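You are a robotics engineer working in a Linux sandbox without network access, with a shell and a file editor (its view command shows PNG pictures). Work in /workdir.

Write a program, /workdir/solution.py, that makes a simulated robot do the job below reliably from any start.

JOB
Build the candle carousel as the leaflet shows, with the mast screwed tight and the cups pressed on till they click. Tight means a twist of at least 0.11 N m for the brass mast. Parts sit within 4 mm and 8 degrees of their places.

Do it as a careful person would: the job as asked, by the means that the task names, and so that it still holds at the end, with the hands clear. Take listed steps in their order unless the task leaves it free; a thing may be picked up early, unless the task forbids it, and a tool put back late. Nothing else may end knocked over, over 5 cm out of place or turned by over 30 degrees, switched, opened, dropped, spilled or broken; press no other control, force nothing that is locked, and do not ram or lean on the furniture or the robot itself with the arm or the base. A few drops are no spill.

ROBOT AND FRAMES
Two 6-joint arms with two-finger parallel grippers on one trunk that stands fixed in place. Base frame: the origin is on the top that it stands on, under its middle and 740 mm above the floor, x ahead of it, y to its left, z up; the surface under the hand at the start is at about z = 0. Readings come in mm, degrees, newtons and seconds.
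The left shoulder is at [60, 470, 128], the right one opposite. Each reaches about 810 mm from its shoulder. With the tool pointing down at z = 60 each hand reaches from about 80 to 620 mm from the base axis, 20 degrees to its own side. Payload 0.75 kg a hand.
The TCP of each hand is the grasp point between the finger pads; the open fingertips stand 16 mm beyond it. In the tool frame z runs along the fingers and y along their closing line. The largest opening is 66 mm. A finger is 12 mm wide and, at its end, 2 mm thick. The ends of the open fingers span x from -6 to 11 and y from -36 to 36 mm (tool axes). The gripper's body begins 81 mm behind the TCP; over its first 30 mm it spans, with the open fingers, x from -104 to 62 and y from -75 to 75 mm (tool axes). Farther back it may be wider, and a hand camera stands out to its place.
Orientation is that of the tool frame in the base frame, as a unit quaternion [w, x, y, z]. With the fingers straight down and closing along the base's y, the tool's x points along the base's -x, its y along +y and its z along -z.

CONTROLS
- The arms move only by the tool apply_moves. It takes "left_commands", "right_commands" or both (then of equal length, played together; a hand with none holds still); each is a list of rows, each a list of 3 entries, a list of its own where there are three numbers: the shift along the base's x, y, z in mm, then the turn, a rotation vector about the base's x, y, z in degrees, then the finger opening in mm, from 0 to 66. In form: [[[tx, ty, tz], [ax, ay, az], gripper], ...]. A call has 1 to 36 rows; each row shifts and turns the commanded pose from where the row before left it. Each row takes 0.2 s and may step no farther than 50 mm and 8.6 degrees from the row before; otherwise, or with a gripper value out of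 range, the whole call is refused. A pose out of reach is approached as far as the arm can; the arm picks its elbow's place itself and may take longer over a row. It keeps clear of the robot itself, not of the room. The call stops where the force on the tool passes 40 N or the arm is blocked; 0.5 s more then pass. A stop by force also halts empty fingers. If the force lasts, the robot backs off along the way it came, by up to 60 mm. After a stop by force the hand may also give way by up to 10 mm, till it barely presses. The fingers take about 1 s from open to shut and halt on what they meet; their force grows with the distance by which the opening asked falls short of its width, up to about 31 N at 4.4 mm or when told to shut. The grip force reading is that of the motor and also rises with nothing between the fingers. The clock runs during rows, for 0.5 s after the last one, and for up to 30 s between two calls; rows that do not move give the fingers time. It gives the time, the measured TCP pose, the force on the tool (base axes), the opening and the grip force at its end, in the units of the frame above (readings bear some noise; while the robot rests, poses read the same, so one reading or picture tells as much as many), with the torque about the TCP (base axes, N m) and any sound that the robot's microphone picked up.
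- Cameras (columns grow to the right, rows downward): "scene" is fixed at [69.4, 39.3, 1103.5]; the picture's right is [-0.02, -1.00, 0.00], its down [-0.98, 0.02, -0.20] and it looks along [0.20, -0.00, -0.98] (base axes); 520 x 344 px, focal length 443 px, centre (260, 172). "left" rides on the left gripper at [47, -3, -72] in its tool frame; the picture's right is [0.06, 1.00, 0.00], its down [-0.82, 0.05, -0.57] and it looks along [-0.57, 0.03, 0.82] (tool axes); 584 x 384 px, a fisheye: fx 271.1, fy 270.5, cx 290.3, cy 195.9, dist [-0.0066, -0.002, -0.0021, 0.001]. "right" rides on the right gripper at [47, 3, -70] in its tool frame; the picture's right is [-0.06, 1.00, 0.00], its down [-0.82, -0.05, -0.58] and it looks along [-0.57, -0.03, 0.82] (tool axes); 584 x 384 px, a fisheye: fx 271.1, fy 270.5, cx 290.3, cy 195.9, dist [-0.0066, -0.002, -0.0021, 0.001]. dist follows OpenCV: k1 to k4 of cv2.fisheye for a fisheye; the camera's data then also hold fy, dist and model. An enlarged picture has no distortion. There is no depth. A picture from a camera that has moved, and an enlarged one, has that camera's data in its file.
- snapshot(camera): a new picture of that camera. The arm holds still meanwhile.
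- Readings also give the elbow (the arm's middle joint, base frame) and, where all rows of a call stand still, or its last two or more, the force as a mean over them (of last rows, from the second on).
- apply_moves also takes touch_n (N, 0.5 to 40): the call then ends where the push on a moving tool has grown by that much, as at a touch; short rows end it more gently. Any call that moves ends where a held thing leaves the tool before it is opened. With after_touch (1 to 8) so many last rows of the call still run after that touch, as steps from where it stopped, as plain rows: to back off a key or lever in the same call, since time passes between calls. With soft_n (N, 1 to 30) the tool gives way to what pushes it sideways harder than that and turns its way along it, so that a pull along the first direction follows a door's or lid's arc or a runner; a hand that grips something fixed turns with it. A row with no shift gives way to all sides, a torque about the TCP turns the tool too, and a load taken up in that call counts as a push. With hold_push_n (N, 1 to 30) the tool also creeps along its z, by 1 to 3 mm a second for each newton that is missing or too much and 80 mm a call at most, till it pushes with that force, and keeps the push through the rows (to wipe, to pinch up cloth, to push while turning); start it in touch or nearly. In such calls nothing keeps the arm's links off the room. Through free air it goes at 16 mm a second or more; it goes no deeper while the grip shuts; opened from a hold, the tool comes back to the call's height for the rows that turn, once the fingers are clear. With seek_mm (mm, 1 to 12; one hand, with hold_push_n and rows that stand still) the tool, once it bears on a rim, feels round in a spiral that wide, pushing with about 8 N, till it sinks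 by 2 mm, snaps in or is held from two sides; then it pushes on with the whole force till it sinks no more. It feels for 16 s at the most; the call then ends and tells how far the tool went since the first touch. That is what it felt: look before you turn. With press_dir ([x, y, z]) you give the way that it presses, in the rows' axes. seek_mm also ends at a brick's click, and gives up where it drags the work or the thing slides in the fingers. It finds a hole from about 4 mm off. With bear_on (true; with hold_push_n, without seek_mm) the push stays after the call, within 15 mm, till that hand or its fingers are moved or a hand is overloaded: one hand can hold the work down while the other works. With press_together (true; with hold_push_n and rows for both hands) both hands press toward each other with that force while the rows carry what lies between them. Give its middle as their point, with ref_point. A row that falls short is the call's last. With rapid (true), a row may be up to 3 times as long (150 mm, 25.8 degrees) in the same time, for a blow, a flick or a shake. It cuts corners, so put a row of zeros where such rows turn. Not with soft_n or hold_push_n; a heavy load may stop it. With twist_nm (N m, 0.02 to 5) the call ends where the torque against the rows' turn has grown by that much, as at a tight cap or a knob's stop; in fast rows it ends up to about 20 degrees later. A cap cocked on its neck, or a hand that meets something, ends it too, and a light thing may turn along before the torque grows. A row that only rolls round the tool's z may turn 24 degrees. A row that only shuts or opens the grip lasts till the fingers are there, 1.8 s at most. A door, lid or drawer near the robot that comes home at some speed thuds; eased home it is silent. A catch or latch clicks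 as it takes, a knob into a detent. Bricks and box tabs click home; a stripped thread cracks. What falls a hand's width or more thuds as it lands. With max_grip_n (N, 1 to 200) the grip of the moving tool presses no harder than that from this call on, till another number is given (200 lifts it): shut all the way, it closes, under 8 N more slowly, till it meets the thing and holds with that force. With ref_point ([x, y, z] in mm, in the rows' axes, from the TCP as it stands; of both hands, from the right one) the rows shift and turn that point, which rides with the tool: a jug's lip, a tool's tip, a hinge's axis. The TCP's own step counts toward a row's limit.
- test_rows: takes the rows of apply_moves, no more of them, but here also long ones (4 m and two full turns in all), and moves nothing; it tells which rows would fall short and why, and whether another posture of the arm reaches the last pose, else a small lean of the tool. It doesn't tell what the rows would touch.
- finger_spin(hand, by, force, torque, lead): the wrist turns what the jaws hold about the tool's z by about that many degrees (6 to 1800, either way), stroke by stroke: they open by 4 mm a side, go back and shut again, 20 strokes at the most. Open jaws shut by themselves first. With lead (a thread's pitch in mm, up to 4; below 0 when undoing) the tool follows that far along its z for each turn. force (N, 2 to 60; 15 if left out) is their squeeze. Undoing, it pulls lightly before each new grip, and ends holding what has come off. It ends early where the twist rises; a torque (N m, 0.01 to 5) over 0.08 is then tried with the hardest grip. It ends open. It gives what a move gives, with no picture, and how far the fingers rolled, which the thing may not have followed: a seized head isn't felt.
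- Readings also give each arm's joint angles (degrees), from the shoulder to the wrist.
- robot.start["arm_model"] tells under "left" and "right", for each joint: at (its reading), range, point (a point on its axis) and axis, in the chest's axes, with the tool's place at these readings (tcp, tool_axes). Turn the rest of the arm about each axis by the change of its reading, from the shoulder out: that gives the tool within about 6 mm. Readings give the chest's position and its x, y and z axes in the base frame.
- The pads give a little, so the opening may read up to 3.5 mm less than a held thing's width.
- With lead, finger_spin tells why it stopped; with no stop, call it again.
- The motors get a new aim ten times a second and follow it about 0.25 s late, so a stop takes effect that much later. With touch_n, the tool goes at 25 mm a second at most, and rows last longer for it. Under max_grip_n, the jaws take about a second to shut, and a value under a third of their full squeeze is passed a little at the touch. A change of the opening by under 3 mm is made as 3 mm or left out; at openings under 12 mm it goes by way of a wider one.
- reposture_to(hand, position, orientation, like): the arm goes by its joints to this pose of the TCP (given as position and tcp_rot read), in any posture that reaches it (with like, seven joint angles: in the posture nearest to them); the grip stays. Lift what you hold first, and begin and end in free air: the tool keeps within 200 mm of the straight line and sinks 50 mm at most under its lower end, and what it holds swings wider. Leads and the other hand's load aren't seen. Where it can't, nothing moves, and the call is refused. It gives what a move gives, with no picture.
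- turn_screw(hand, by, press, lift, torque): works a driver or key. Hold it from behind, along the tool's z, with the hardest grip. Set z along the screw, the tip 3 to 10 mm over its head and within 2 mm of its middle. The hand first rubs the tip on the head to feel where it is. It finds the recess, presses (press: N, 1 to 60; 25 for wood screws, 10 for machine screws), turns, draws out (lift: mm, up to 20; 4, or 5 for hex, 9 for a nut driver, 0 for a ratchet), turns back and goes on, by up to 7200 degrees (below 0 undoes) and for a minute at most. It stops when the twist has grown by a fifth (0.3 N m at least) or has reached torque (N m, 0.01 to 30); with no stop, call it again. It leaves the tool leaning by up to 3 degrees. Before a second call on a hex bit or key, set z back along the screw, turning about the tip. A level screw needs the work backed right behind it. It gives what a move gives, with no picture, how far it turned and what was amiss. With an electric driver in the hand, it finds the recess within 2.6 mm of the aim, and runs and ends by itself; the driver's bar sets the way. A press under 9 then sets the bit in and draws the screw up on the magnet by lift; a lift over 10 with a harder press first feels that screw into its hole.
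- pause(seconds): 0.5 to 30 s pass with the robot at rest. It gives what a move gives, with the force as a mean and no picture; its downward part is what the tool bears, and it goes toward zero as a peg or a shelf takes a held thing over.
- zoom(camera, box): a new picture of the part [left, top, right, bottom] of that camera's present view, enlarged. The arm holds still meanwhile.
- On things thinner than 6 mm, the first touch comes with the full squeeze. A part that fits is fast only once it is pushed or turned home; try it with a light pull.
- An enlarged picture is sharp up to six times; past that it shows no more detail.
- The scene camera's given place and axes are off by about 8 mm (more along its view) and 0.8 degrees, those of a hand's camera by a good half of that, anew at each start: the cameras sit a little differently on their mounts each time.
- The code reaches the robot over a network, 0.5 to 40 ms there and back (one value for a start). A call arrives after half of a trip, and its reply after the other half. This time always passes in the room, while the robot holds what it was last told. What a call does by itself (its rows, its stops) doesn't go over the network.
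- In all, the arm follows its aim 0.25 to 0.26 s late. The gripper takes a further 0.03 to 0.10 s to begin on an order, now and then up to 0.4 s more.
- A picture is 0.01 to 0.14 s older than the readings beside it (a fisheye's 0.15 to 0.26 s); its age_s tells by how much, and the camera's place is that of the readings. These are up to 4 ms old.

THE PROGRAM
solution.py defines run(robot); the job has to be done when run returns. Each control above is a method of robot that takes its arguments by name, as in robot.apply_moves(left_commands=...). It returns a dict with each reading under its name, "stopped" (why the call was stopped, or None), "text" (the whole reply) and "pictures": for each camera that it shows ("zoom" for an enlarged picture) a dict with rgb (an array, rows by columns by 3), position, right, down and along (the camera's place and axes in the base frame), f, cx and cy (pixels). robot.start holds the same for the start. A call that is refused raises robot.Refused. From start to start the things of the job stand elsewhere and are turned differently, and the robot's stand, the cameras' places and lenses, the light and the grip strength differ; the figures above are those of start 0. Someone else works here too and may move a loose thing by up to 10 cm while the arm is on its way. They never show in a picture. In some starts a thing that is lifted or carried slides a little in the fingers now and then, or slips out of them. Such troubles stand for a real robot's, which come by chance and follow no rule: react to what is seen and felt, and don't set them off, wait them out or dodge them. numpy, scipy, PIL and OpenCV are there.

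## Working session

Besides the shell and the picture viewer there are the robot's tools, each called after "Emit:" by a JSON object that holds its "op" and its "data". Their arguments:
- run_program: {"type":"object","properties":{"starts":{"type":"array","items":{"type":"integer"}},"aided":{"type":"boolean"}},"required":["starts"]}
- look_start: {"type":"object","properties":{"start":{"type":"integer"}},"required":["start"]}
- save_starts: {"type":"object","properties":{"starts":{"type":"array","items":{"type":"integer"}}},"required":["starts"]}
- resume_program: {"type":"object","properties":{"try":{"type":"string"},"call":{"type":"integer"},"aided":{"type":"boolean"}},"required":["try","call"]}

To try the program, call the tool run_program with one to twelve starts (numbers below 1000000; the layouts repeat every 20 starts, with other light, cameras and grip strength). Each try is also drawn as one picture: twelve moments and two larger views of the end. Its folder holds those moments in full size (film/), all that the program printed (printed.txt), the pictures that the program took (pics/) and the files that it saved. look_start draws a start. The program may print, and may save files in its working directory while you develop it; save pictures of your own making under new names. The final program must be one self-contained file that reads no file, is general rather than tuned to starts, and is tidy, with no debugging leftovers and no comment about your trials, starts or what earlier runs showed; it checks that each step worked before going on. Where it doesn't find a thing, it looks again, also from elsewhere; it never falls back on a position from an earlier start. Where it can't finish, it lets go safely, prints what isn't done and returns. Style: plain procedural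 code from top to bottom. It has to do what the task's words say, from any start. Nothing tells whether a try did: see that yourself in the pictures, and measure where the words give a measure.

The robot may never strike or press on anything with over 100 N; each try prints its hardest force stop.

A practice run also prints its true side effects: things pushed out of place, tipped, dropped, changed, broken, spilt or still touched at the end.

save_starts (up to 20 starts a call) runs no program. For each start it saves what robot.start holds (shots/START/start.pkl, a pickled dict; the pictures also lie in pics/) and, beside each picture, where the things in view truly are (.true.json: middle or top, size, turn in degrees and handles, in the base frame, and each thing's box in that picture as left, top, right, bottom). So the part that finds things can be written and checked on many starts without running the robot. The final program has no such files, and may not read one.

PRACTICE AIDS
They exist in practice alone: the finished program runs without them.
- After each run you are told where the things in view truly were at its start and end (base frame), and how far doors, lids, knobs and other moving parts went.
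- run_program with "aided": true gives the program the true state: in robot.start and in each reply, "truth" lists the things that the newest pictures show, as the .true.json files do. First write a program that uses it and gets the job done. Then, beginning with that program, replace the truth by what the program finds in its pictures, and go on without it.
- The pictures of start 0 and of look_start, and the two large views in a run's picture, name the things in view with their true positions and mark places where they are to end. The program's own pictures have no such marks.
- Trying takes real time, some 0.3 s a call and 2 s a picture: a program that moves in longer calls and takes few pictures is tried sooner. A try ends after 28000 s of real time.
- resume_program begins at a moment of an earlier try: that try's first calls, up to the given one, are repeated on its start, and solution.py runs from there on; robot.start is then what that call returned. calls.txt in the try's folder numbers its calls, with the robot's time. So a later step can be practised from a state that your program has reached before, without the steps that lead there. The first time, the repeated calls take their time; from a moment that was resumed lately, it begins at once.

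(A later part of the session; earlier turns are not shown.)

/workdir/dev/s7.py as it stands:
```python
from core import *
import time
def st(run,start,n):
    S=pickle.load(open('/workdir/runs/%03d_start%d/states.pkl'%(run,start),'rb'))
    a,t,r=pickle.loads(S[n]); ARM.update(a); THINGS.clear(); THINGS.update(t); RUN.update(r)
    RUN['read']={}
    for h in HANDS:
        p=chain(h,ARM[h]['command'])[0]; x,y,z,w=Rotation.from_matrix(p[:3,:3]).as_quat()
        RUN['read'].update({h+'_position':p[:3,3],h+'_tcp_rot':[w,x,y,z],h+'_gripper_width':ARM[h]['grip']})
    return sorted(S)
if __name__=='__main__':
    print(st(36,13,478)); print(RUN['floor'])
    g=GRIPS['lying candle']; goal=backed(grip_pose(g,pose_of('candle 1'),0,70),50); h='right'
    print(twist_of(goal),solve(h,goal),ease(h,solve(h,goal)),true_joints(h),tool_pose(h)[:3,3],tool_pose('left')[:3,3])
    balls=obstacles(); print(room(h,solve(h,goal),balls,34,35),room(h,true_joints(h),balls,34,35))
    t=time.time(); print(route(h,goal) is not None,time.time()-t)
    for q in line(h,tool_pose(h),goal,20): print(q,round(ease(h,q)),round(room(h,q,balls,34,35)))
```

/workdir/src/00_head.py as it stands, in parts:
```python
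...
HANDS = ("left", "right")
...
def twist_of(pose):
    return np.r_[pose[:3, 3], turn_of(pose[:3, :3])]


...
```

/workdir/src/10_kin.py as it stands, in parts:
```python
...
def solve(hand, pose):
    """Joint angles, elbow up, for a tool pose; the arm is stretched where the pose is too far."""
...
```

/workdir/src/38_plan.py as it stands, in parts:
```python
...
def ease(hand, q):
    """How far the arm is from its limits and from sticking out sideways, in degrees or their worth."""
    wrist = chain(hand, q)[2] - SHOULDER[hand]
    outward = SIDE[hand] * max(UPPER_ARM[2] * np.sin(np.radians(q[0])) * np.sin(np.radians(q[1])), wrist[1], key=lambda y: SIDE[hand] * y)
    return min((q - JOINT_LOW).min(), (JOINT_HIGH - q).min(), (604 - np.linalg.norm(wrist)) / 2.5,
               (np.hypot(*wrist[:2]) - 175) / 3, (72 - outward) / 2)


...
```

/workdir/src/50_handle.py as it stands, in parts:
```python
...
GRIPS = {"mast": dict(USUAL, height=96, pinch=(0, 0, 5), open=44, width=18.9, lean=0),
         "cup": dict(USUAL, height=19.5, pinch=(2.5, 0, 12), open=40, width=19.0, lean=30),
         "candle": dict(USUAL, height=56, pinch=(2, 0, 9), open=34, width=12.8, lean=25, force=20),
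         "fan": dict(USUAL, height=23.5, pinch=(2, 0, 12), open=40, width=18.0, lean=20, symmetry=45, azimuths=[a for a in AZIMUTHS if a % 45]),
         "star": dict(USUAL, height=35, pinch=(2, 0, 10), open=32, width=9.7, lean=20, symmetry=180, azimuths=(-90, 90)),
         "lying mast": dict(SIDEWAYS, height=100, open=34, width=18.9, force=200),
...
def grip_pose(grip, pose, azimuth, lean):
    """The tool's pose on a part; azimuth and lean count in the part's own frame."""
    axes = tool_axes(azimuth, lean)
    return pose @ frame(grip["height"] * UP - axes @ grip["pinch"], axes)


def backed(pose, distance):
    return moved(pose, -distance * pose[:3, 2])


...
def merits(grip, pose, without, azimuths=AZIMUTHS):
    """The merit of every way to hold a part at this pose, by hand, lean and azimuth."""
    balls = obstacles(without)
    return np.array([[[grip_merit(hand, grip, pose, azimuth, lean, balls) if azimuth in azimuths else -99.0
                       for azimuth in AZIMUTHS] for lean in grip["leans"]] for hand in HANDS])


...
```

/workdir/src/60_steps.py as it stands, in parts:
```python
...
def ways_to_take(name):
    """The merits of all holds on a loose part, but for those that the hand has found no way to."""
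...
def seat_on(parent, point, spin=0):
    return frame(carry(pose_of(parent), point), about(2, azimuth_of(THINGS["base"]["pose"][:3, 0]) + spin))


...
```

Emit:
{"op": "run_program", "data": {"starts": [1,12,13,16,2,5,7,18], "aided": true}}

```text
start 1: the program ran to its end; ended at 1055 s after 724 calls; force stops 0; side effects: none; picture: runs/037_start1/film.png
truly, at the start (base frame, mm): chime candle middle [425.0, -190.0, 53.0], turned -90.0 degrees; chime candle middle [425.0, -240.0, 53.0], turned -90.0 degrees; chime candle middle [425.0, -290.0, 53.0], turned -90.0 degrees; brass fan wheel middle [387.0, 122.0, 29.0], turned -92.0 degrees; red star middle [265.0, 200.0, 43.0], turned -90.0 degrees; brass mast middle [295.0, 95.0, 84.0], turned -90.0 degrees; brass candle cup middle [244.0, -123.0, 24.0], turned -6.0 degrees; brass candle cup middle [429.0, -357.0, 24.0], turned 177.0 degrees; brass candle cup middle [286.0, -256.0, 24.0], turned 59.0 degrees; red iron base middle [355.0, -40.0, 21.0], turned -90.0 degrees; green work board middle [445.0, -40.0, 18.0], turned -90.0 degrees; leaflet middle [599.0, -40.0, 142.0], turned -90.0 degrees
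truly, at the end (base frame, mm): chime candle middle [401.0, -158.0, 15.0], turned -87.0 degrees; chime candle middle [332.0, 1.0, 72.0], turned -92.0 degrees; chime candle middle [402.0, -39.0, 72.0], turned -73.0 degrees; brass fan wheel middle [387.0, 122.0, 29.0], turned -92.0 degrees; red star middle [265.0, 200.0, 43.0], turned -90.0 degrees; brass mast middle [355.0, -40.0, 98.0], turned -74.0 degrees; brass candle cup middle [402.0, -40.0, 38.0], turned -9.0 degrees; brass candle cup middle [331.0, 1.0, 38.0], turned -161.0 degrees; brass candle cup middle [332.0, -80.0, 38.0], turned 102.0 degrees; red iron base middle [355.0, -40.0, 21.0], turned -90.0 degrees
Not done: not all candles are in their cups; not begun: fan, star

start 12: the program ran to its end; ended at 1235 s after 873 calls; force stops 0; side effects: none; picture: runs/037_start12/film.png
truly, at the start (base frame, mm): chime candle middle [375.0, -140.0, 53.0], turned -90.0 degrees; chime candle middle [375.0, -190.0, 53.0], turned -90.0 degrees; chime candle middle [375.0, -240.0, 53.0], turned -90.0 degrees; brass fan wheel middle [355.0, 245.0, 29.0], turned -90.0 degrees; red star middle [215.0, 250.0, 43.0], turned -90.0 degrees; brass mast middle [245.0, 145.0, 84.0], turned -90.0 degrees; brass candle cup middle [300.0, -194.0, 24.0], turned 49.0 degrees; brass candle cup middle [160.0, -222.0, 24.0], turned -33.0 degrees; brass candle cup middle [185.0, -45.0, 24.0], turned 60.0 degrees; red iron base middle [305.0, 10.0, 21.0], turned -90.0 degrees; green work board middle [395.0, 10.0, 18.0], turned -90.0 degrees; leaflet middle [549.0, 10.0, 142.0], turned -90.0 degrees
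truly, at the end (base frame, mm): chime candle middle [281.0, -31.0, 72.0], turned 70.0 degrees; chime candle middle [282.0, 51.0, 72.0], turned -78.0 degrees; chime candle middle [352.0, 11.0, 72.0], turned -91.0 degrees; brass fan wheel middle [304.0, 11.0, 171.0], turned -90.0 degrees; red star middle [225.0, 56.0, 21.0], turned 153.0 degrees; brass mast middle [305.0, 10.0, 98.0], turned -83.0 degrees; brass candle cup middle [281.0, -30.0, 38.0], turned 63.0 degrees; brass candle cup middle [352.0, 10.0, 38.0], turned -47.0 degrees; brass candle cup middle [281.0, 51.0, 38.0], turned 75.0 degrees; red iron base middle [305.0, 10.0, 21.0], turned -90.0 degrees
truly, parts that move: red mailer left inner wall turns from 90 (shut) to 0 (open) degrees: 0 at the start, 0 to 0 on the way, 0 at the end
Not done: the star is not on the fan wheel; not begun: nothing

start 13: the program ran to its end; ended at 1013 s after 721 calls; force stops 0; side effects: carousel star is still touched; picture: runs/037_start13/film.png
truly, at the start (base frame, mm): chime candle middle [375.0, -140.0, 53.0], turned -90.0 degrees; chime candle middle [375.0, -190.0, 53.0], turned -90.0 degrees; chime candle middle [375.0, -240.0, 53.0], turned -90.0 degrees; brass fan wheel middle [305.0, 324.0, 29.0], turned 2.0 degrees; red star middle [215.0, 250.0, 43.0], turned -90.0 degrees; brass mast middle [245.0, 145.0, 84.0], turned -90.0 degrees; brass candle cup middle [148.0, -274.0, 24.0], turned 144.0 degrees; brass candle cup middle [213.0, -333.0, 24.0], turned 84.0 degrees; brass candle cup middle [209.0, -200.0, 24.0], turned -117.0 degrees; red iron base middle [305.0, 10.0, 21.0], turned -90.0 degrees; green work board middle [395.0, 10.0, 18.0], turned -90.0 degrees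; leaflet middle [549.0, 10.0, 142.0], turned -90.0 degrees
truly, at the end (base frame, mm): chime candle middle [281.0, 51.0, 72.0], turned -94.0 degrees; chime candle middle [281.0, -30.0, 72.0], turned -92.0 degrees; chime candle middle [352.0, 10.0, 72.0], turned -77.0 degrees; brass fan wheel middle [304.0, 11.0, 171.0], turned 0.0 degrees; red star middle [303.0, 11.0, 249.0], turned 60.0 degrees; brass mast middle [305.0, 11.0, 98.0], turned -89.0 degrees; brass candle cup middle [281.0, -30.0, 38.0], turned -173.0 degrees; brass candle cup middle [352.0, 11.0, 38.0], turned 100.0 degrees; brass candle cup middle [281.0, 52.0, 38.0], turned -122.0 degrees; red iron base middle [305.0, 11.0, 21.0], turned -90.0 degrees; green work board middle [395.0, 10.0, 18.0], turned -90.0 degrees; leaflet middle [549.0, 10.0, 142.0], turned -90.0 degrees
truly, parts that move: red mailer left inner wall turns from 90 (shut) to 0 (open) degrees: 0 at the start, 0 to 0 on the way, 0 at the end
    padded = np.empty(new_shape, dtype=array.dtype, order=order)
numpy._core._exceptions._ArrayMemoryError: Unable to allocate 11.3 TiB for an array with shape (1764020, 1764020) and data type float32

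start 16: the program ran to its end; ended at 696 s after 503 calls; force stops 0; side effects: none; picture: runs/037_start16/film.png
truly, at the start (base frame, mm): chime candle middle [375.0, -140.0, 53.0], turned -90.0 degrees; chime candle middle [375.0, -190.0, 53.0], turned -90.0 degrees; chime candle middle [375.0, -240.0, 53.0], turned -90.0 degrees; brass fan wheel middle [317.0, 344.0, 29.0], turned 4.0 degrees; red star middle [215.0, 250.0, 43.0], turned -90.0 degrees; brass mast middle [245.0, 145.0, 84.0], turned -90.0 degrees; brass candle cup middle [143.0, -241.0, 24.0], turned -170.0 degrees; brass candle cup middle [347.0, 127.0, 24.0], turned 36.0 degrees; brass candle cup middle [183.0, 1.0, 24.0], turned -140.0 degrees; red iron base middle [305.0, 10.0, 21.0], turned -90.0 degrees; green work board middle [395.0, 10.0, 18.0], turned -90.0 degrees; leaflet middle [549.0, 10.0, 142.0], turned -90.0 degrees
truly, at the end (base frame, mm): chime candle middle [331.0, -80.0, 24.0], turned 144.0 degrees; chime candle middle [281.0, 51.0, 72.0], turned -77.0 degrees; chime candle middle [352.0, 10.0, 72.0], turned -92.0 degrees; brass fan wheel middle [317.0, 344.0, 29.0], turned 4.0 degrees; red star middle [215.0, 250.0, 43.0], turned -90.0 degrees; brass mast middle [305.0, 10.0, 98.0], turned -84.0 degrees; brass candle cup middle [352.0, 10.0, 38.0], turned 161.0 degrees; brass candle cup middle [281.0, 51.0, 38.0], turned 46.0 degrees; brass candle cup middle [281.0, -30.0, 38.0], turned -153.0 degrees
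truly, parts that move: red mailer left inner wall turns from 90 (shut) to 0 (open) degrees: 0 at the start, 0 to 0 on the way, 0 at the end
Not done: not all candles are in their cups; not begun: fan, star

start 2: the program ran to its end; ended at 1262 s after 1029 calls; force stops 4, the hardest at 46 N; side effects: none; picture: runs/037_start2/film.png
truly, at the start (base frame, mm): chime candle middle [425.0, -90.0, 53.0], turned -90.0 degrees; chime candle middle [425.0, -140.0, 53.0], turned -90.0 degrees; chime candle middle [425.0, -190.0, 53.0], turned -90.0 degrees; brass fan wheel middle [430.0, 372.0, 29.0], turned 83.0 degrees; red star middle [265.0, 300.0, 43.0], turned -90.0 degrees; brass mast middle [295.0, 195.0, 84.0], turned -90.0 degrees; brass candle cup middle [383.0, 188.0, 24.0], turned 155.0 degrees; brass candle cup middle [195.0, 40.0, 24.0], turned -4.0 degrees; brass candle cup middle [234.0, -254.0, 24.0], turned 171.0 degrees; red iron base middle [355.0, 60.0, 21.0], turned -90.0 degrees; green work board middle [445.0, 60.0, 18.0], turned -90.0 degrees; leaflet middle [599.0, 60.0, 142.0], turned -90.0 degrees
truly, at the end (base frame, mm): chime candle middle [330.0, 102.0, 72.0], turned -140.0 degrees; chime candle middle [399.0, 57.0, 72.0], turned 175.0 degrees; chime candle middle [327.0, 21.0, 72.0], turned 104.0 degrees; brass fan wheel middle [352.0, 60.0, 171.0], turned 39.0 degrees; red star middle [351.0, 60.0, 207.0], turned -92.0 degrees; brass mast middle [352.0, 60.0, 98.0], turned -84.0 degrees; brass candle cup middle [399.0, 58.0, 38.0], turned 153.0 degrees; brass candle cup middle [330.0, 101.0, 38.0], turned 32.0 degrees; brass candle cup middle [327.0, 20.0, 38.0], turned 158.0 degrees; red iron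 base middle [352.0, 60.0, 21.0], turned -92.0 degrees; soap bar middle [310.0, -685.0, 9.0], turned -2.0 degrees
truly, parts that move: red mailer left inner wall turns from 90 (shut) to 0 (open) degrees: 0 at the start, 0 to 0 on the way, 0 at the end; red mailer left outer wall turns from 90 (shut) to 0 (open) degrees: -0 at the start, -0 to -0 on the way, -0 at the end; red mailer left back ear turns from 90 (shut) to 0 (open) degrees: 0 at the start, 0 to 0 on the way, 0 at the end
The carousel is built.

start 5: the program ran to its end; ended at 1113 s after 869 calls; force stops 0; side effects: none; picture: runs/037_start5/film.png
truly, at the start (base frame, mm): chime candle middle [425.0, -90.0, 53.0], turned -90.0 degrees; chime candle middle [425.0, -140.0, 53.0], turned -90.0 degrees; chime candle middle [425.0, -190.0, 53.0], turned -90.0 degrees; brass fan wheel middle [387.0, 232.0, 29.0], turned 175.0 degrees; red star middle [265.0, 300.0, 43.0], turned -90.0 degrees; brass mast middle [295.0, 195.0, 84.0], turned -90.0 degrees; brass candle cup middle [284.0, -291.0, 24.0], turned -142.0 degrees; brass candle cup middle [194.0, -175.0, 24.0], turned 33.0 degrees; brass candle cup middle [372.0, -237.0, 24.0], turned 118.0 degrees; red iron base middle [355.0, 60.0, 21.0], turned -90.0 degrees; green work board middle [445.0, 60.0, 18.0], turned -90.0 degrees; leaflet middle [599.0, 60.0, 142.0], turned -90.0 degrees
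truly, at the end (base frame, mm): chime candle middle [330.0, 101.0, 72.0], turned 167.0 degrees; chime candle middle [396.0, 55.0, 72.0], turned 177.0 degrees; chime candle middle [322.0, 20.0, 72.0], turned -94.0 degrees; brass fan wheel middle [349.0, 59.0, 171.0], turned 131.0 degrees; red star middle [350.0, 59.0, 207.0], turned 85.0 degrees; brass mast middle [349.0, 59.0, 98.0], turned -93.0 degrees; brass candle cup middle [396.0, 55.0, 38.0], turned -32.0 degrees; brass candle cup middle [329.0, 101.0, 38.0], turned 46.0 degrees; brass candle cup middle [323.0, 20.0, 38.0], turned 142.0 degrees; red iron base middle [349.0, 59.0, 21.0], turned -95.0 degrees; soap bar middle [310.0, -685.0, 9.0], turned -2.0 degrees
truly, parts that move: red mailer left inner wall turns from 90 (shut) to 0 (open) degrees: 0 at the start, 0 to 0 on the way, 0 at the end; red mailer left outer wall turns from 90 (shut) to 0 (open) degrees: -0 at the start, -0 to -0 on the way, -0 at the end; red mailer left back ear turns from 90 (shut) to 0 (open) degrees: 0 at the start, 0 to 0 on the way, 0 at the end; red mailer left lid wing turns from 90 (shut) to 0 (open) degrees: 0 at the start, 0 to 0 on the way, 0 at the end
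The carousel is built.

start 7: the program ran to its end; ended at 183 s after 112 calls; force stops 0; side effects: none; picture: runs/037_start7/film.png
truly, at the start (base frame, mm): chime candle middle [425.0, -140.0, 53.0], turned -90.0 degrees; chime candle middle [425.0, -190.0, 53.0], turned -90.0 degrees; chime candle middle [425.0, -240.0, 53.0], turned -90.0 degrees; brass fan wheel middle [419.0, 341.0, 29.0], turned 121.0 degrees; red star middle [265.0, 250.0, 43.0], turned -90.0 degrees; brass mast middle [295.0, 145.0, 84.0], turned -90.0 degrees; brass candle cup middle [169.0, -230.0, 15.0], turned -19.0 degrees; brass candle cup middle [219.0, -132.0, 24.0], turned -142.0 degrees; brass candle cup middle [287.0, -100.0, 24.0], turned -175.0 degrees; red iron base middle [355.0, 10.0, 21.0], turned -90.0 degrees; green work board middle [445.0, 10.0, 18.0], turned -90.0 degrees; leaflet middle [599.0, 10.0, 142.0], turned -90.0 degrees
truly, at the end (base frame, mm): chime candle middle [425.0, -140.0, 53.0], turned -90.0 degrees; chime candle middle [425.0, -190.0, 53.0], turned -90.0 degrees; chime candle middle [425.0, -240.0, 53.0], turned -90.0 degrees; brass fan wheel middle [419.0, 341.0, 29.0], turned 121.0 degrees; red star middle [265.0, 250.0, 43.0], turned -90.0 degrees; brass mast middle [295.0, 145.0, 84.0], turned -90.0 degrees; brass candle cup middle [169.0, -230.0, 15.0], turned -19.0 degrees; brass candle cup middle [219.0, -132.0, 24.0], turned -142.0 degrees; brass candle cup middle [287.0, -100.0, 24.0], turned -175.0 degrees
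truly, parts that move: red mailer left inner wall turns from 90 (shut) to 0 (open) degrees: 0 at the start, 0 to 0 on the way, 0 at the end
Not done: the mast is not screwed tight; not begun: cup, candle, fan, star

start 18: the program ran to its end; ended at 1227 s after 971 calls; force stops 2, the hardest at 40 N; side effects: none; picture: runs/037_start18/film.png
truly, at the start (base frame, mm): chime candle middle [425.0, -90.0, 53.0], turned -90.0 degrees; chime candle middle [425.0, -140.0, 53.0], turned -90.0 degrees; chime candle middle [425.0, -190.0, 53.0], turned -90.0 degrees; brass fan wheel middle [361.0, 345.0, 29.0], turned 8.0 degrees; red star middle [265.0, 300.0, 43.0], turned -90.0 degrees; brass mast middle [295.0, 195.0, 84.0], turned -90.0 degrees; brass candle cup middle [200.0, 227.0, 24.0], turned 67.0 degrees; brass candle cup middle [360.0, -85.0, 24.0], turned 155.0 degrees; brass candle cup middle [365.0, -211.0, 24.0], turned 150.0 degrees; red iron base middle [355.0, 60.0, 21.0], turned -90.0 degrees; green work board middle [445.0, 60.0, 18.0], turned -90.0 degrees; leaflet middle [599.0, 60.0, 142.0], turned -90.0 degrees
truly, at the end (base frame, mm): chime candle middle [390.0, 91.0, 72.0], turned 173.0 degrees; chime candle middle [312.0, 73.0, 72.0], turned -34.0 degrees; chime candle middle [367.0, 13.0, 72.0], turned 129.0 degrees; brass fan wheel middle [356.0, 59.0, 171.0], turned 44.0 degrees; red star middle [356.0, 58.0, 207.0], turned 133.0 degrees; brass mast middle [356.0, 59.0, 98.0], turned -159.0 degrees; brass candle cup middle [391.0, 91.0, 38.0], turned -163.0 degrees; brass candle cup middle [367.0, 13.0, 38.0], turned -130.0 degrees; brass candle cup middle [311.0, 72.0, 38.0], turned 177.0 degrees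; red iron base middle [356.0, 59.0, 21.0], turned -167.0 degrees; soap bar middle [310.0, -685.0, 9.0], turned -2.0 degrees
truly, parts that move: red mailer left inner wall turns from 90 (shut) to 0 (open) degrees: 0 at the start, 0 to 0 on the way, 0 at the end; red mailer left outer wall turns from 90 (shut) to 0 (open) degrees: -0 at the start, -0 to -0 on the way, -0 at the end
The carousel is built.
```

```bash
cd /workdir; echo == 7; tail -50 runs/037_start7/log.txt | grep -v LOST | cut -c1-200; echo == 13; tail -42 runs/037_start13/log.txt | grep -v LOST| cut -c1-200
```

```text
== 7
  49     sight_base right ([360.5   2.8   9.8   0.    0.1  -1.1] 0.89)
  49     adjust 0.52
  52     sight_base right ([361.6   3.    8.5   0.2   0.   -1.1] 0.87)
  52     adjust 0.52
  55     sight_base right ([361.9   2.6   9.2   0.2   0.1  -1.1] 0.89)
  55     adjust 0.52
  58     sight_base right ([361.2   2.    9.   -0.1   0.2  -1.1] 0.88)
  58     adjust 0.52
  61     sight_base right ([361.8   2.4   9.7  -0.    0.1  -1.1] 0.89)
  61     adjust 0.52
  61 < calibrate True
  61 > survey (False)
  98     search fan False 1.08@[433. 333.   7.] 1.02@[433. 333.   7.] 0.98@[433. 333.   7.] [419, 341, 29] y121 t0 z9
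  98   > confirm (fan)
  98     > inspect (fan 22 (20 20 8 12 12 30) 2)
 101         sight #36 fan 0.77 d[0.5 1.2 1.6] tilt 0.1 at [433.1 334.4   8.4]  [419, 341, 29] y121 t0 z9
 101     < inspect ([433.1 334.4   8.4   0.1   0.   29.8] 0.77)
 101     > inspect (fan 8 (8 8 4 5 5 5) 2)
 104         sight #37 fan 0.77 d[0.  0.1 0.7] tilt 0.1 at [433.1 334.5   9.1]  [419, 341, 29] y121 t0 z9
 104     < inspect ([433.1 334.5   9.1   0.1   0.   29.9] 0.77)
 104   < confirm True
 104     search mast False 1.39@[304. 140.   9.] 1.16@[304. 140.   9.] 0.69@[314. 169.   9.] [295, 145, 84] y-90 t0 z9
 104     search rack False 1.34@[ 428. -200.    9.] 1.25@[ 427. -200.    9.] 1.03@[ 429. -169.    9.] 
 104     search block False 1.14@[277. 246.   9.] 0.59@[ 289. -107.    9.] 0.85@[ 430. -140.    9.] 
 104     search star False 2.30@[277. 245.  13.] 1.24@[277. 245.  13.] 0.80@[278. 274.  13.] [265, 250, 43] y-90 t0 z13
 104     search candle False 1.63@[ 429. -149.   15.] 1.60@[ 428. -200.   15.] 1.47@[ 426. -250.   15.] [425, -140, 53] y-90 t0 z15
 104     search candle False 1.60@[ 428. -200.   15.] 1.47@[ 426. -250.   15.] 1.00@[ 412. -250.   15.] [425, -190, 53] y-90 t0 z15
 104     search candle False 1.45@[ 427. -250.   15.] 1.00@[ 412. -250.   15.] 1.13@[ 429. -199.   15.] [425, -240, 53] y-90 t0 z15
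 104     search cup False 1.48@[ 223. -136.    8.] 1.41@[ 172. -235.    0.] 1.24@[ 292. -107.   12.] [219, -132, 24] y-142 t0 z9
 104     search cup False 1.41@[ 172. -235.    0.] 1.24@[ 292. -107.   12.] 0.65@[305. 121.   7.] [169, -230, 15] y-19 t2 z0
 104     search cup False 1.24@[ 292. -107.   12.] 0.65@[305. 121.   7.] 0.62@[309. 152.   2.] [287, -100, 24] y-175 t0 z9
 104   > confirm (cup 3)
 104     > inspect (cup 3 22 (20 20 8 12 12 30) 2)
 107         sight #38 cup 3 0.87 d[-0.9  0.4 -1.6] tilt 0.2 at [ 290.9 -106.7    9.9]  [287, -100, 24] y-175 t0 z9
 107     < inspect ([ 290.9 -106.7    9.9   -0.1    0.2    0.1] 0.87)
 107     > inspect (cup 3 8 (8 8 4 5 5 5) 2)
 110         sight #39 cup 3 0.86 d[-1.1  0.2 -0.2] tilt 0.2 at [ 289.9 -106.5    9.8]  [287, -100, 24] y-175 t0 z9
 110     < inspect ([ 289.9 -106.5    9.8   -0.2    0.     0.1] 0.86)
 110   < confirm True
 110 < survey None
 110 > mount (mast base [ 0.   0.  14.4])
 110   > fetch (mast [361.7   2.6  23.5   0.    0.   -1.1] base)
 110   < fetch None
 110 < mount None
 110 > free_hand (left)
 110 < free_hand True
 111 > free_hand (right)
 111 < free_hand True
 111 FINAL candle [130, -285] t0 z53 | candle [130, -335] t0 z53 | candle [130, -385] t0 z53 | wheel [124, 196] t0 z29 | star [-30, 105] t0 z43 y-90 | mast [295.0, 145.0, 84.0] t0 z84 | cup [-126, -37
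 111 end: real 254 clock 182.9
== 13
  File "solution.py", line 1689, in run
    undone = build()
  File "solution.py", line 1681, in build
    if not mount(kind, parent, point):
           ~~~~~^^^^^^^^^^^^^^^^^^^^^
  File "solution.py", line 1735, in g
    try: r=f(*a,**k)
           ~^^^^^^^^
  File "solution.py", line 1603, in mount
    seat = insert(hand, parent, point, spin)
  File "solution.py", line 1735, in g
    try: r=f(*a,**k)
           ~^^^^^^^^
  File "solution.py", line 1480, in insert
    if sight_parent(hand, parent, 12) or parent != "base" and sight_parent(hand, "base", 12):
                                                              ~~~~~~~~~~~~^^^^^^^^^^^^^^^^^^
  File "solution.py", line 1441, in sight_parent
    pose, support = sight(close_up(hand, points), parent, reach, [reach, reach, 1.5, tilt, tilt, spin])
                    ~~~~~^^^^^^^^^^^^^^^^^^^^^^^^^^^^^^^^^^^^^^^^^^^^^^^^^^^^^^^^^^^^^^^^^^^^^^^^^^^^^^
  File "solution.py", line 1735, in g
    try: r=f(*a,**k)
           ~^^^^^^^^
  File "solution.py", line 1085, in sight
    fits.append(locate([view], SHAPES[kind], guesses, reach, (pivot, guesses[0], leeway), screens_for(view, name)))
                ~~~~~~^^^^^^^^^^^^^^^^^^^^^^^^^^^^^^^^^^^^^^^^^^^^^^^^^^^^^^^^^^^^^^^^^^^^^^^^^^^^^^^^^^^^^^^^^^^^
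  File "solution.py", line 1744, in locate
    r=_locate(views,model,*a,**k)
  File "solution.py", line 521, in locate
    starts, best = guesses[:1] + shifted_guesses(views[0], model, guesses, reach, screens, 3), (guesses[0], 0.0)
                                 ~~~~~~~~~~~~~~~^^^^^^^^^^^^^^^^^^^^^^^^^^^^^^^^^^^^^^^^^^^^^
  File "solution.py", line 495, in shifted_guesses
    answers.append(np.pad(answer - 0.7 * cv2.blur(answer, (15, 15)), cells + 1))
                   ~~~~~~^^^^^^^^^^^^^^^^^^^^^^^^^^^^^^^^^^^^^^^^^^^^^^^^^^^^^^
    padded, original_area_slice = _pad_simple(array, pad_width)
                                  ~~~~~~~~~~~^^^^^^^^^^^^^^^^^^
    padded = np.empty(new_shape, dtype=array.dtype, order=order)
numpy._core._exceptions._ArrayMemoryError: Unable to allocate 11.3 TiB for an array with shape (1764020, 1764020) and data type float32

 718 FINAL candle [-24, 40] t0 z72 | candle [-24, -41] t0 z72 | candle [47, -1] t0 z72 | wheel [-1, 0] t0 z171 | star [-2, 0] t2 z249 y60 | mast [305.0, 11.0, 98.0] t0 z98 | cup [-24, -41] t0 z38 | cu
 718 end: real 1267 clock 1011.8
```

```bash
cd /workdir; for s in 18 2; do echo == $s; grep -n "EXP\|!! \|FAILED" runs/037_start$s/log.txt | cut -c1-230; done
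```

```text
== 18
108: 207     !! apply_moves ['stopped in row 22 (left hand): the torque grew by the amount asked; the commanded pose is now the measured one']
151: 249       !! apply_moves ['stopped in row 3 (left hand): the force on the tool passed its limit at 40 N (the readings are from after the stop); the commanded pose is now the measured one']
152: 249         travel FAILED left [280.  360.  300.   90.8 129.7 -20.1]
153: 251       !! apply_moves ['stopped in row 4 (left hand): the force on the tool passed its limit at 40 N (the readings are from after the stop); the commanded pose is now the measured one']
154: 251         travel FAILED left [280.  360.  300.   90.8 129.7 -20.1]
167: 272     !! apply_moves ['stopped in row 2 (left hand): the torque grew by the amount asked; the commanded pose is now the measured one']
218: 334     !! apply_moves ['heard: snap']
281: 431     !! apply_moves ['heard: snap']
320: 477     !! apply_moves ['heard: snap']
408: 587     EXP drop candle 2 [ 401.5 -115.4   82.3] [([390.0, 91.0, 72.0], 0), ([312.0, 73.0, 72.0], 0), ([357.0, -118.0, 15.0], 90)]
500: 727     EXP drop star [263.8 289.5  69.2] [([236.0, 283.0, 28.0], 119)]
== 2
100: 200     !! apply_moves ['stopped in row 18 (left hand): the torque grew by the amount asked; the commanded pose is now the measured one']
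147: 248     !! apply_moves ['heard: snap']
193: 298     !! apply_moves ['heard: snap']
239: 349     !! apply_moves ['heard: snap']
323: 467     EXP drop candle 1 [ 403.7 -139.3   74.6] [([330.0, 102.0, 72.0], 0), ([399.0, 58.0, 72.0], 0), ([357.0, -141.0, 15.0], 90)]
429: 640     EXP drop star [274.9 272.8  83.1] [([305.0, 166.0, 14.0], 90)]
459: 708       !! apply_moves ['stopped in row 1 (left hand): the force on the tool passed its limit at 41 N (the readings are from after the stop); the commanded pose is now the measured one']
461: 717       !! apply_moves ['stopped in row 1 (left hand): the force on the tool passed its limit at 46 N (the readings are from after the stop); the commanded pose is now the measured one']
463: 724       !! apply_moves ['stopped in row 1 (left hand): the force on the tool passed its limit at 46 N (the readings are from after the stop); the commanded pose is now the measured one']
464: 728       !! apply_moves ['stopped in row 1 (left hand): the force on the tool passed its limit at 45 N (the readings are from after the stop); the commanded pose is now the measured one']
```

```bash
cd /workdir; sed -n 100,178p runs/037_start18/log.txt | cut -c1-200; echo; sed -n 452,470p runs/037_start2/log.txt | cut -c1-200
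```

```text
 184       roll j5 -150 twist 0.003 open 34.4 tcp [346.4  63.2 119.7] [353, 60, 21] y-91 t0 z9 [353, 60, 100] y74 t0 z25
 185       sight #52 mast 0.86 d[-1.6 -5.   2.9] tilt 0.4 at [347.2  62.6  23.8]  [353, 60, 100] y74 t0 z25
 193       push F10 at [-1.3 -0.8  2.8] tilt [-0.4  0.1] [-2.4, 3.1, 4.0]
 194       roll j5 150 twist -0.012 open 18.5 tcp [349.2  62.3 120.6] [354, 60, 21] y-91 t0 z9 [354, 60, 99] y143 t0 z24
 195       push F0 at [-0.6  3.2 -0.7] tilt [-1.  -2.1] [4.2, -6.2, 3.3]
 197       roll j5 -150 twist -0.009 open 34.4 tcp [348.2  63.3 120.3] [354, 60, 21] y-91 t0 z9 [354, 60, 99] y143 t0 z24
 198       sight #53 mast 0.86 d[-0.8 -2.6  1.4] tilt 0.1 at [348.8  63.4  23.1]  [354, 60, 99] y143 t0 z24
 206       push F10 at [-1.7  1.1  1.1] tilt [0.1 0.1] [-3.3, 3.6, 8.1]
 207     !! apply_moves ['stopped in row 22 (left hand): the torque grew by the amount asked; the commanded pose is now the measured one']
 207       roll j5 106 twist 0.004 open 17.9 tcp [353.2  64.6 120.1] [353, 60, 21] y-91 t0 z9 [353, 60, 98] y-77 t0 z23
 209       push F10 at [ 3.9  7.4 -2.4] tilt [-0.7 -3.2] [0.1, 0.8, 5.7]
 210       roll j5 109 twist 0.083 open 16.9 tcp [354.3  64.4 120. ] [353, 60, 21] y-91 t0 z9 [353, 60, 98] y-77 t0 z23
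 211       roll j5 112 twist 0.023 open 16.8 tcp [354.7  64.4 120.1] [353, 60, 21] y-91 t0 z9 [353, 60, 98] y-77 t0 z23
 212       roll j5 115 twist 0.073 open 16.4 tcp [355.2  64.2 119.8] [353, 60, 21] y-91 t0 z9 [353, 60, 98] y-77 t0 z23
 213       roll j5 118 twist 0.066 open 16.2 tcp [355.6  64.  119.8] [353, 60, 21] y-91 t0 z9 [353, 60, 98] y-77 t0 z23
 214       roll j5 121 twist 0.153 open 16.0 tcp [356.1  63.9 119.7] [353, 60, 21] y-91 t0 z9 [353, 60, 98] y-77 t0 z23
 215       roll j5 124 twist 0.089 open 15.7 tcp [355.7  63.5 119.8] [353, 60, 21] y-92 t0 z9 [352, 60, 98] y-78 t0 z23
 216       roll j5 127 twist 0.188 open 15.5 tcp [355.7  63.  120. ] [353, 60, 21] y-92 t0 z9 [352, 60, 98] y-78 t0 z23
 217       roll j5 130 twist 0.132 open 15.3 tcp [356.1  62.6 120.1] [353, 60, 21] y-92 t0 z9 [352, 60, 98] y-78 t0 z23
 218       roll j5 133 twist 0.054 open 14.8 tcp [357.1  62.  119.7] [353, 60, 21] y-92 t0 z9 [352, 60, 98] y-78 t0 z23
 219       roll j5 136 twist 0.100 open 14.4 tcp [356.5  61.8 120. ] [352, 60, 21] y-92 t1 z9 [351, 60, 99] y-78 t1 z23
 220       roll j5 139 twist 0.125 open 14.1 tcp [356.5  61.4 120.1] [352, 60, 21] y-92 t1 z9 [351, 60, 99] y-78 t1 z23
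 221       roll j5 142 twist 0.091 open 14.1 tcp [353.5  60.2 119.9] [349, 59, 21] y-95 t0 z9 [348, 59, 98] y-81 t1 z23
 221   < screw_tight True
 221     holds LOST open 14.1
 221   > free_hand (left)
 221       holds LOST open 14.1
 221       holds LOST open 14.1
 223     > find_again (mast)
 223       > confirm (mast)
 223         > inspect (mast 22 (20 20 8 12 12 30) 2)
 228             sight #54 mast 0.88 d[-10.5  -0.5  -0.9] tilt 0.5 at [344.8  62.2  21.6]  [349, 59, 98] y-81 t0 z23
 228         < inspect ([344.8  62.2  21.6   0.3   0.5  69.9] 0.88)
 228         > inspect (mast 8 (8 8 4 5 5 5) 2)
 231             sight #55 mast 0.90 d[ 0.  -0.   0.4] tilt 0.3 at [344.9  62.2  22. ]  [349, 59, 98] y-81 t0 z23
 231         < inspect ([344.9  62.2  22.    0.1   0.3  69.9] 0.90)
 231       < confirm True
 231     < find_again None
 231   < free_hand True
 231   > fetch (mast [350.2  62.8  22.5   0.    0.    0.4] base)
 231     > pick (left mast 0 -180)
 234         sight #56 mast 0.84 d[-0.7  0.3  0.8] tilt 0.1 at [344.1  62.5  22.8]  [349, 59, 98] y-81 t0 z23
 239         sight #57 mast 0.88 d[-0.1 -0.3 -0.4] tilt 0.1 at [344.   62.2  22.4]  [349, 59, 98] y-81 t0 z23
 242         sight_load #58 0.87 d[ 0.7 -0.5  1.4] turn 0.1 tilt 0.1 open 18.1  [349, 59, 98] y-81 t0 z23
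 244         sight_load #59 0.89 d[ 0.7 -0.9 -0.1] turn 0.7 tilt 0.8 open 18.1  [347, 62, 132] y-81 t1 z57
 244     < pick True
 244   < fetch (left 0)
 244   > insert (left base [ 0.   0.  14.4] 0)
 247       sight_load #60 0.87 d[ 0.1  0.1 -0.1] turn 0.1 tilt 0.5 open 18.1  [355, 58, 138] y-150 t0 z63
 248       sight #61 base 0.14 d[-0.  -0.6 -0.1] tilt 0.0 at [350.1  62.2   7.9]  [355, 58, 61] y-164 t0 z48
 248     > find_carousel (right)
 249       !! apply_moves ['stopped in row 3 (left hand): the force on the tool passed its limit at 40 N (the readings are from after the stop); the commanded pose is now the measured one']
 249         travel FAILED left [280.  360.  300.   90.8 129.7 -20.1]
 251       !! apply_moves ['stopped in row 4 (left hand): the force on the tool passed its limit at 40 N (the readings are from after the stop); the commanded pose is now the measured one']
 251         travel FAILED left [280.  360.  300.   90.8 129.7 -20.1]
 251     < find_carousel None
 255       sight_load #62 0.86 d[ 4.4 -0.9 -0.3] turn 3.0 tilt 2.4 open 18.2  [354, 59, 133] y-153 t2 z57
 256       sight #63 base 0.21 d[-5.5 12.8  0. ] tilt 0.0 at [344.7  75.6   8.1]  [357, 58, 55] y-167 t2 z40
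 259       sight_load #64 0.85 d[-0.  -0.  -0.1] turn 0.0 tilt 0.5 open 18.2  [359, 61, 120] y-153 t0 z45
 260       sight #65 base 0.17 d[-0.3 -1.9  0. ] tilt 0.0 at [349.9  60.9   8.1]  [359, 61, 43] y-166 t0 z30
 268       hover at [ 0.4 -1.2 12.3] tilt [-0.2 -0.3] calls 8
 269       above at [ 1.1 -0.7  0.4] tilt [0.1 0. ]
 270       sight_load #66 0.88 d[0.  0.1 0.2] turn 0.1 tilt 0.1 open 18.2  [357, 59, 98] y-153 t0 z23
 270       above at [ 1.1 -0.6  0.6] tilt [ 0.1 -0. ]
 270   < insert [350.2  62.8  22.5   0.    0.    0.4]
 270   > screw_tight (left)
 271       push F10 at [ 0.7 -0.6  0.4] tilt [ 0.2 -0. ] [-4.0, 3.6, -6.4]
 272     !! apply_moves ['stopped in row 2 (left hand): the torque grew by the amount asked; the commanded pose is now the measured one']
 272       roll j5 131 twist -0.181 open 18.2 tcp [352.3  61.9 122.8] [356, 59, 21] y-167 t0 z9 [356, 59, 98] y-157 t0 z23
 273       push F0 at [ 1.  -0.9  0.2] tilt [0.2 0.2] [-0.6, 2.0, -0.7]
 276       roll j5 -150 twist 0.023 open 34.2 tcp [353.5  59.9 129.6] [356, 59, 21] y-167 t0 z9 [356, 59, 98] y-157 t0 z23
 277       sight #67 mast 0.85 d[0.4 0.8 0.2] tilt 0.1 at [351.6  62.7  22.9]  [356, 59, 98] y-157 t0 z23
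 286       push F10 at [ 0.7 -0.5  0.5] tilt [0.1 0.2] [4.6, -5.7, 3.0]
 287       roll j5 -147 twist 0.164 open 18.1 tcp [351.4  62.9 123.6] [356, 59, 21] y-167 t0 z9 [356, 59, 98] y-157 t0 z23
 288       roll j5 -144 twist 0.165 open 18.1 tcp [351.7  63.2 123.3] [356, 59, 21] y-167 t0 z9 [356, 59, 98] y-157 t0 z23
 289       roll j5 -141 twist 0.208 open 18.2 tcp [351.9  63.4 123.4] [356, 59, 21] y-167 t0 z9 [356, 59, 98] y-157 t0 z23
 290       roll j5 -138 twist 0.186 open 18.2 tcp [351.9  63.5 123.2] [356, 59, 21] y-167 t0 z9 [356, 59, 98] y-159 t0 z23
 290   < screw_tight True
 291     push F0 at [0.5 0.8 0.4] tilt [0.4 0.1] [1.4, -1.9, -1.8]

 692       < survey None
 692     < find_again None
 692   < free_hand True
 692   > fetch (star [353.8  61.8 176.8   0.    0.   -2.2] fan)
 692     > pick (left star 70 0)
 696         sight #185 star 0.74 d[-1.7  0.5  0.4] tilt 90.1 at [328.5 148.4  11. ]  [305, 166, 14] y48 t90 z9
 706         sight #186 star 0.72 d[-0.1 -0.  -0.6] tilt 90.0 at [328.4 148.4  10.4]  [305, 166, 14] y48 t90 z9
 708       !! apply_moves ['stopped in row 1 (left hand): the force on the tool passed its limit at 41 N (the readings are from after the stop); the commanded pose is now the measured one']
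 714         sight #187 star 0.74 d[ 0.5 -0.4 -1.7] tilt 90.2 at [328.8 148.    8.7]  [305, 166, 14] y48 t90 z9
 717       !! apply_moves ['stopped in row 1 (left hand): the force on the tool passed its limit at 46 N (the readings are from after the stop); the commanded pose is now the measured one']
 722         sight #188 star 0.83 d[-0.4  0.5 -0.8] tilt 93.2 at [328.4 148.5   7.9]  [305, 166, 14] y48 t90 z9
 724       !! apply_moves ['stopped in row 1 (left hand): the force on the tool passed its limit at 46 N (the readings are from after the stop); the commanded pose is now the measured one']
 728       !! apply_moves ['stopped in row 1 (left hand): the force on the tool passed its limit at 45 N (the readings are from after the stop); the commanded pose is now the measured one']
 731         sight_load #189 0.85 d[-0.5 -2.1 -0.5] turn 1.4 tilt 92.8 open 44.0  [304, 164, 14] y47 t90 z9
 733         sight_load #190 0.79 d[-0.  -0.   0.6] turn 1.0 tilt 93.4 open 44.0  [304, 164, 57] y47 t90 z52
 733     < pick True
 733   < fetch (left 0)
 733   > insert (left fan [ 0.  0. 26.] 0)
 740       sight_load #192 0.72 d[-1.7 -0.  -0.1] turn 3.6 tilt 3.7 open 44.0  [341, 59, 247] y-91 t4 z217
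```

```bash
cd /workdir/dev; cat > s8.py <<'EOF'
from s7 import *
print(st(37,7,110)); t=time.time()
g=GRIPS['mast']; seat=seat_on('base',[0,0,14.4])
print(ways_to_take('mast').max(2))
print(merits(g,seat,['mast','base'])[:,0])
for h in HANDS:
    tool=grip_pose(g,seat,0,0); print([ (round(ease(h,solve(h,at)),1),solve(h,at).round()) for at in (tool,backed(tool,45))])
print(twist_of(seat))
EOF
python3 s8.py
```

```text
[110]
[[ 39.49  47.97  47.51  45.76  45.91  45.51  41.24]
 [-99.   -99.   -99.     6.57  20.18  20.23  23.52]]
[[-99. -99. -99. -99. -99. -99. -99. -99. -99. -99. -99. -99. -99. -99. -99. -99. -99. -99. -99. -99. -99. -99. -99. -99.]
 [-99. -99. -99. -99. -99. -99. -99. -99. -99. -99. -99. -99. -99. -99. -99. -99. -99. -99. -99. -99. -99. -99. -99. -99.]]
[(np.float64(5.6), array([-57.,  46.,  38.,   0.,  96., -56.])), (np.float64(-2.7), array([-57.,  55.,  11.,   0., 113., -56.]))]
[(np.float64(3.9), array([57., 48., 34.,  0., 98., 59.])), (np.float64(-2.7), array([ 57.,  55.,  11.,   0., 113.,  59.]))]
[361.75   2.56  23.54   0.     0.    -1.08]
```

```bash
cd /workdir; for s in 1 16; do echo == $s; awk '/EXP drop candle/{f=1} f{print}' runs/037_start$s/log.txt | grep "EXP\|search\|confirm \|pick\|set_down\|!!\|FAILED\|sight #.*candle\|fetch" | cut -c1-210 | tail -32; done;  echo == 12; awk '/EXP drop star/{f=1} f{print}' runs/037_start12/log.txt | grep "EXP\|search\|confirm \|pick\|set_down\|!!\|FAILED\|sight #.*star\|fetch" | cut -c1-210 | tail -24
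```

```text
== 1
 615     EXP drop candle 1 [356.6 -39.2 207.5] [([401.0, -158.0, 15.0], 90), ([425.0, -240.0, 53.0], 0), ([402.0, -39.0, 72.0], 0)]
 617       > confirm (candle 1)
 620             sight #168 candle 1 0.87 d[27.2 -5.1 -3.1] tilt 3.1 at [383.8   2.1   6.1]  [402, -39, 72] y-73 t0 z34
 620       < confirm False
 659           search candle False 1.16@[ 413. -241.   15.] 1.19@[ 425. -239.   15.] 0.83@[ 506. -192.   15.] [425, -240, 53] y-90 t0 z15
 659           search candle True 1.47@[ 365. -158.   15.] 1.39@[ 365. -159.   16.] 0.99@[190. 166.  17.] [401, -158, 15] y-87 t90 z7
 659         > confirm (candle 1)
 662               sight #181 candle 1 0.95 d[-0.5  1.7  1.5] tilt 91.1 at [ 364.3 -156.5   16.5]  [401, -158, 15] y-87 t90 z7
 665               sight #182 candle 1 0.93 d[-0.1 -0.1 -0. ] tilt 91.2 at [ 364.2 -156.5   16.5]  [401, -158, 15] y-87 t90 z7
 665         < confirm True
 665   > fetch (candle [332.2   1.3  34.4   0.    0.    0.2] cup 3)
 665     > pick (right candle 3 40 -15)
 669         sight #183 candle 3 0.93 d[ 0.9 -0.2  1.1] tilt 0.2 at [ 426.3 -239.    15. ]  [425, -240, 53] y-90 t0 z15
 676         sight #184 candle 3 0.82 d[ 1.2 -0.4  0.1] tilt 0.2 at [ 427.5 -239.3   15.1]  [425, -240, 53] y-90 t0 z15
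 680         sight #185 candle 3 0.83 d[ 0.2 -0.2 -0. ] tilt 0.2 at [ 427.8 -239.5   15.1]  [425, -240, 53] y-90 t0 z15
 685     < pick True
 685   < fetch (right 0)
 719       sight #196 candle 3 0.85 d[-0.3  0.  -0.1] tilt 0.6 at [332.4   1.9  33.3]  [332, 1, 72] y-92 t0 z34
 719   > fetch (candle [333.  -79.7  33.5   0.    0.    0.2] cup 2)
 719   < fetch None
== 16
 363     EXP drop candle 1 [310.1 -44.1 217.1] [([331.0, -80.0, 24.0], 105), ([375.0, -190.0, 53.0], 0), ([375.0, -240.0, 53.0], 0)]
 365       > confirm (candle 1)
 368             sight #93 candle 1 0.33 d[-12.6   2.9   4.7] tilt 5.6 at [299.   42.2  14.3]  [331, -80, 24] y135 t105 z8
 371             sight #94 candle 1 0.98 d[ -3.7 -30.7   9.2] tilt 0.4 at [307.9   8.7  18.8]  [331, -80, 24] y135 t105 z8
 371       < confirm False
 408           search candle False 1.17@[ 386. -230.   16.] 1.38@[ 383. -242.   15.] 1.24@[ 382. -191.   16.] [375, -240, 53] y-90 t0 z15
 408           search candle True 1.31@[ 368. -259.   15.] 1.47@[ 355. -109.   15.] 1.25@[ 364. -123.   14.] [331, -80, 24] y135 t105 z8
 408         > confirm (candle 1)
 411               sight #107 candle 1 0.89 d[-0.4  0.9 -0.7] tilt 73.8 at [ 354.9 -107.9   14.5]  [331, -80, 24] y135 t105 z8
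 414               sight #108 candle 1 0.87 d[ 0.1 -0.7 -0.5] tilt 73.8 at [ 355.  -108.6   14. ]  [331, -80, 24] y135 t105 z8
 414         < confirm True
 414   > fetch (candle [286.6  50.4  34.8   0.    0.    0.5] cup 3)
 414     > pick (left candle 2 60 -45)
 419         sight #109 candle 2 0.91 d[0.2 0.6 0.4] tilt 1.1 at [ 381.7 -189.7   15. ]  [375, -190, 53] y-90 t0 z15
 424         sight #110 candle 2 0.87 d[ 0.2 -0.1  0.3] tilt 1.3 at [ 381.9 -189.8   15.4]  [375, -190, 53] y-90 t0 z15
 429     < pick True
 429   < fetch (left 15)
 449       sight #120 candle 2 0.85 d[-0.8 -0.   0.2] tilt 0.3 at [286.1  50.7  34.7]  [281, 51, 72] y-77 t0 z34
 449   > fetch (candle [357.9  10.5  34.5   0.    0.    0.5] cup 1)
 449     > pick (right candle 3 40 135)
 453         sight #121 candle 3 0.91 d[-1.3  0.7 -0.4] tilt 0.2 at [ 380.8 -240.8   14.3]  [375, -240, 53] y-90 t0 z15
 459         sight #122 candle 3 0.88 d[-0.2  0.6 -0.1] tilt 0.3 at [ 380.7 -240.2   14.2]  [375, -240, 53] y-90 t0 z15
 464     < pick True
 464   < fetch (right 0)
 500       sight #133 candle 3 0.92 d[ 0.1 -1.   0.2] tilt 0.2 at [357.8   8.6  34.9]  [352, 10, 72] y-92 t0 z34
 500   > fetch (candle [287.4 -31.8  34.7   0.    0.    0.5] cup 2)
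 500   < fetch None
== 12
 798         > confirm (star)
 801               sight #215 star 0.66 d[ 2.6  1.5 -1.9] tilt 83.9 at [248.1  84.   15.9]  [225, 56, 21] y153 t85 z5
 804               sight #216 star 0.61 d[ 0.2 -0.2 -0.2] tilt 83.8 at [248.4  83.8  15.7]  [225, 56, 21] y153 t85 z5
 804         < confirm False
 804         > confirm (star)
 807               sight #217 star 0.59 d[ 39.1 -17.5  11.4] tilt 106.4 at [232.7  18.7  30.6]  [225, 56, 21] y153 t85 z5
 810               sight #218 star 0.64 d[57.1 47.2 -5.1] tilt 90.1 at [250.7  83.5  14.1]  [225, 56, 21] y153 t85 z5
 810         < confirm False
 810         > confirm (star)
 813               sight #219 star 0.23 d[-10.6 -13.8 -10.5] tilt 6.7 at [222.3  49.6   3.4]  [225, 56, 21] y153 t85 z5
 817               sight #220 star 0.39 d[  4.4   5.3 -10.8] tilt 10.3 at [237.3  68.7   3.1]  [225, 56, 21] y153 t85 z5
 817         < confirm False
 855           search star False 0.80@[229.  44.  14.] 0.62@[225.  66.  14.] 0.60@[234.  28.  14.] [225, 56, 21] y153 t85 z5
 855           search star True 1.30@[245.  82.  18.] 0.71@[258.   6.  19.] 1.11@[245.  81.  16.] [225, 56, 21] y153 t85 z5
 855         > confirm (star)
 858               sight #233 star 0.74 d[ 3.9  0.2 -2.9] tilt 82.0 at [248.6  82.5  15.5]  [225, 56, 21] y153 t85 z5
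 861               sight #234 star 0.62 d[-0.4  1.6  0.4] tilt 83.8 at [248.2  84.1  16. ]  [225, 56, 21] y153 t85 z5
 861         < confirm False
 861         > confirm (star)
 864               sight #235 star 0.67 d[ 2.9  2.7 -0.2] tilt 83.9 at [248.3  84.   15.6]  [225, 56, 21] y153 t85 z5
 867               sight #236 star 0.62 d[ 0.1 -0.4  0.1] tilt 83.6 at [248.3  83.6  15.7]  [225, 56, 21] y153 t85 z5
 867         < confirm True
 867   > fetch (star [310.8  11.9 178.    0.    0.   -0.2] fan)
 867   < fetch None
```

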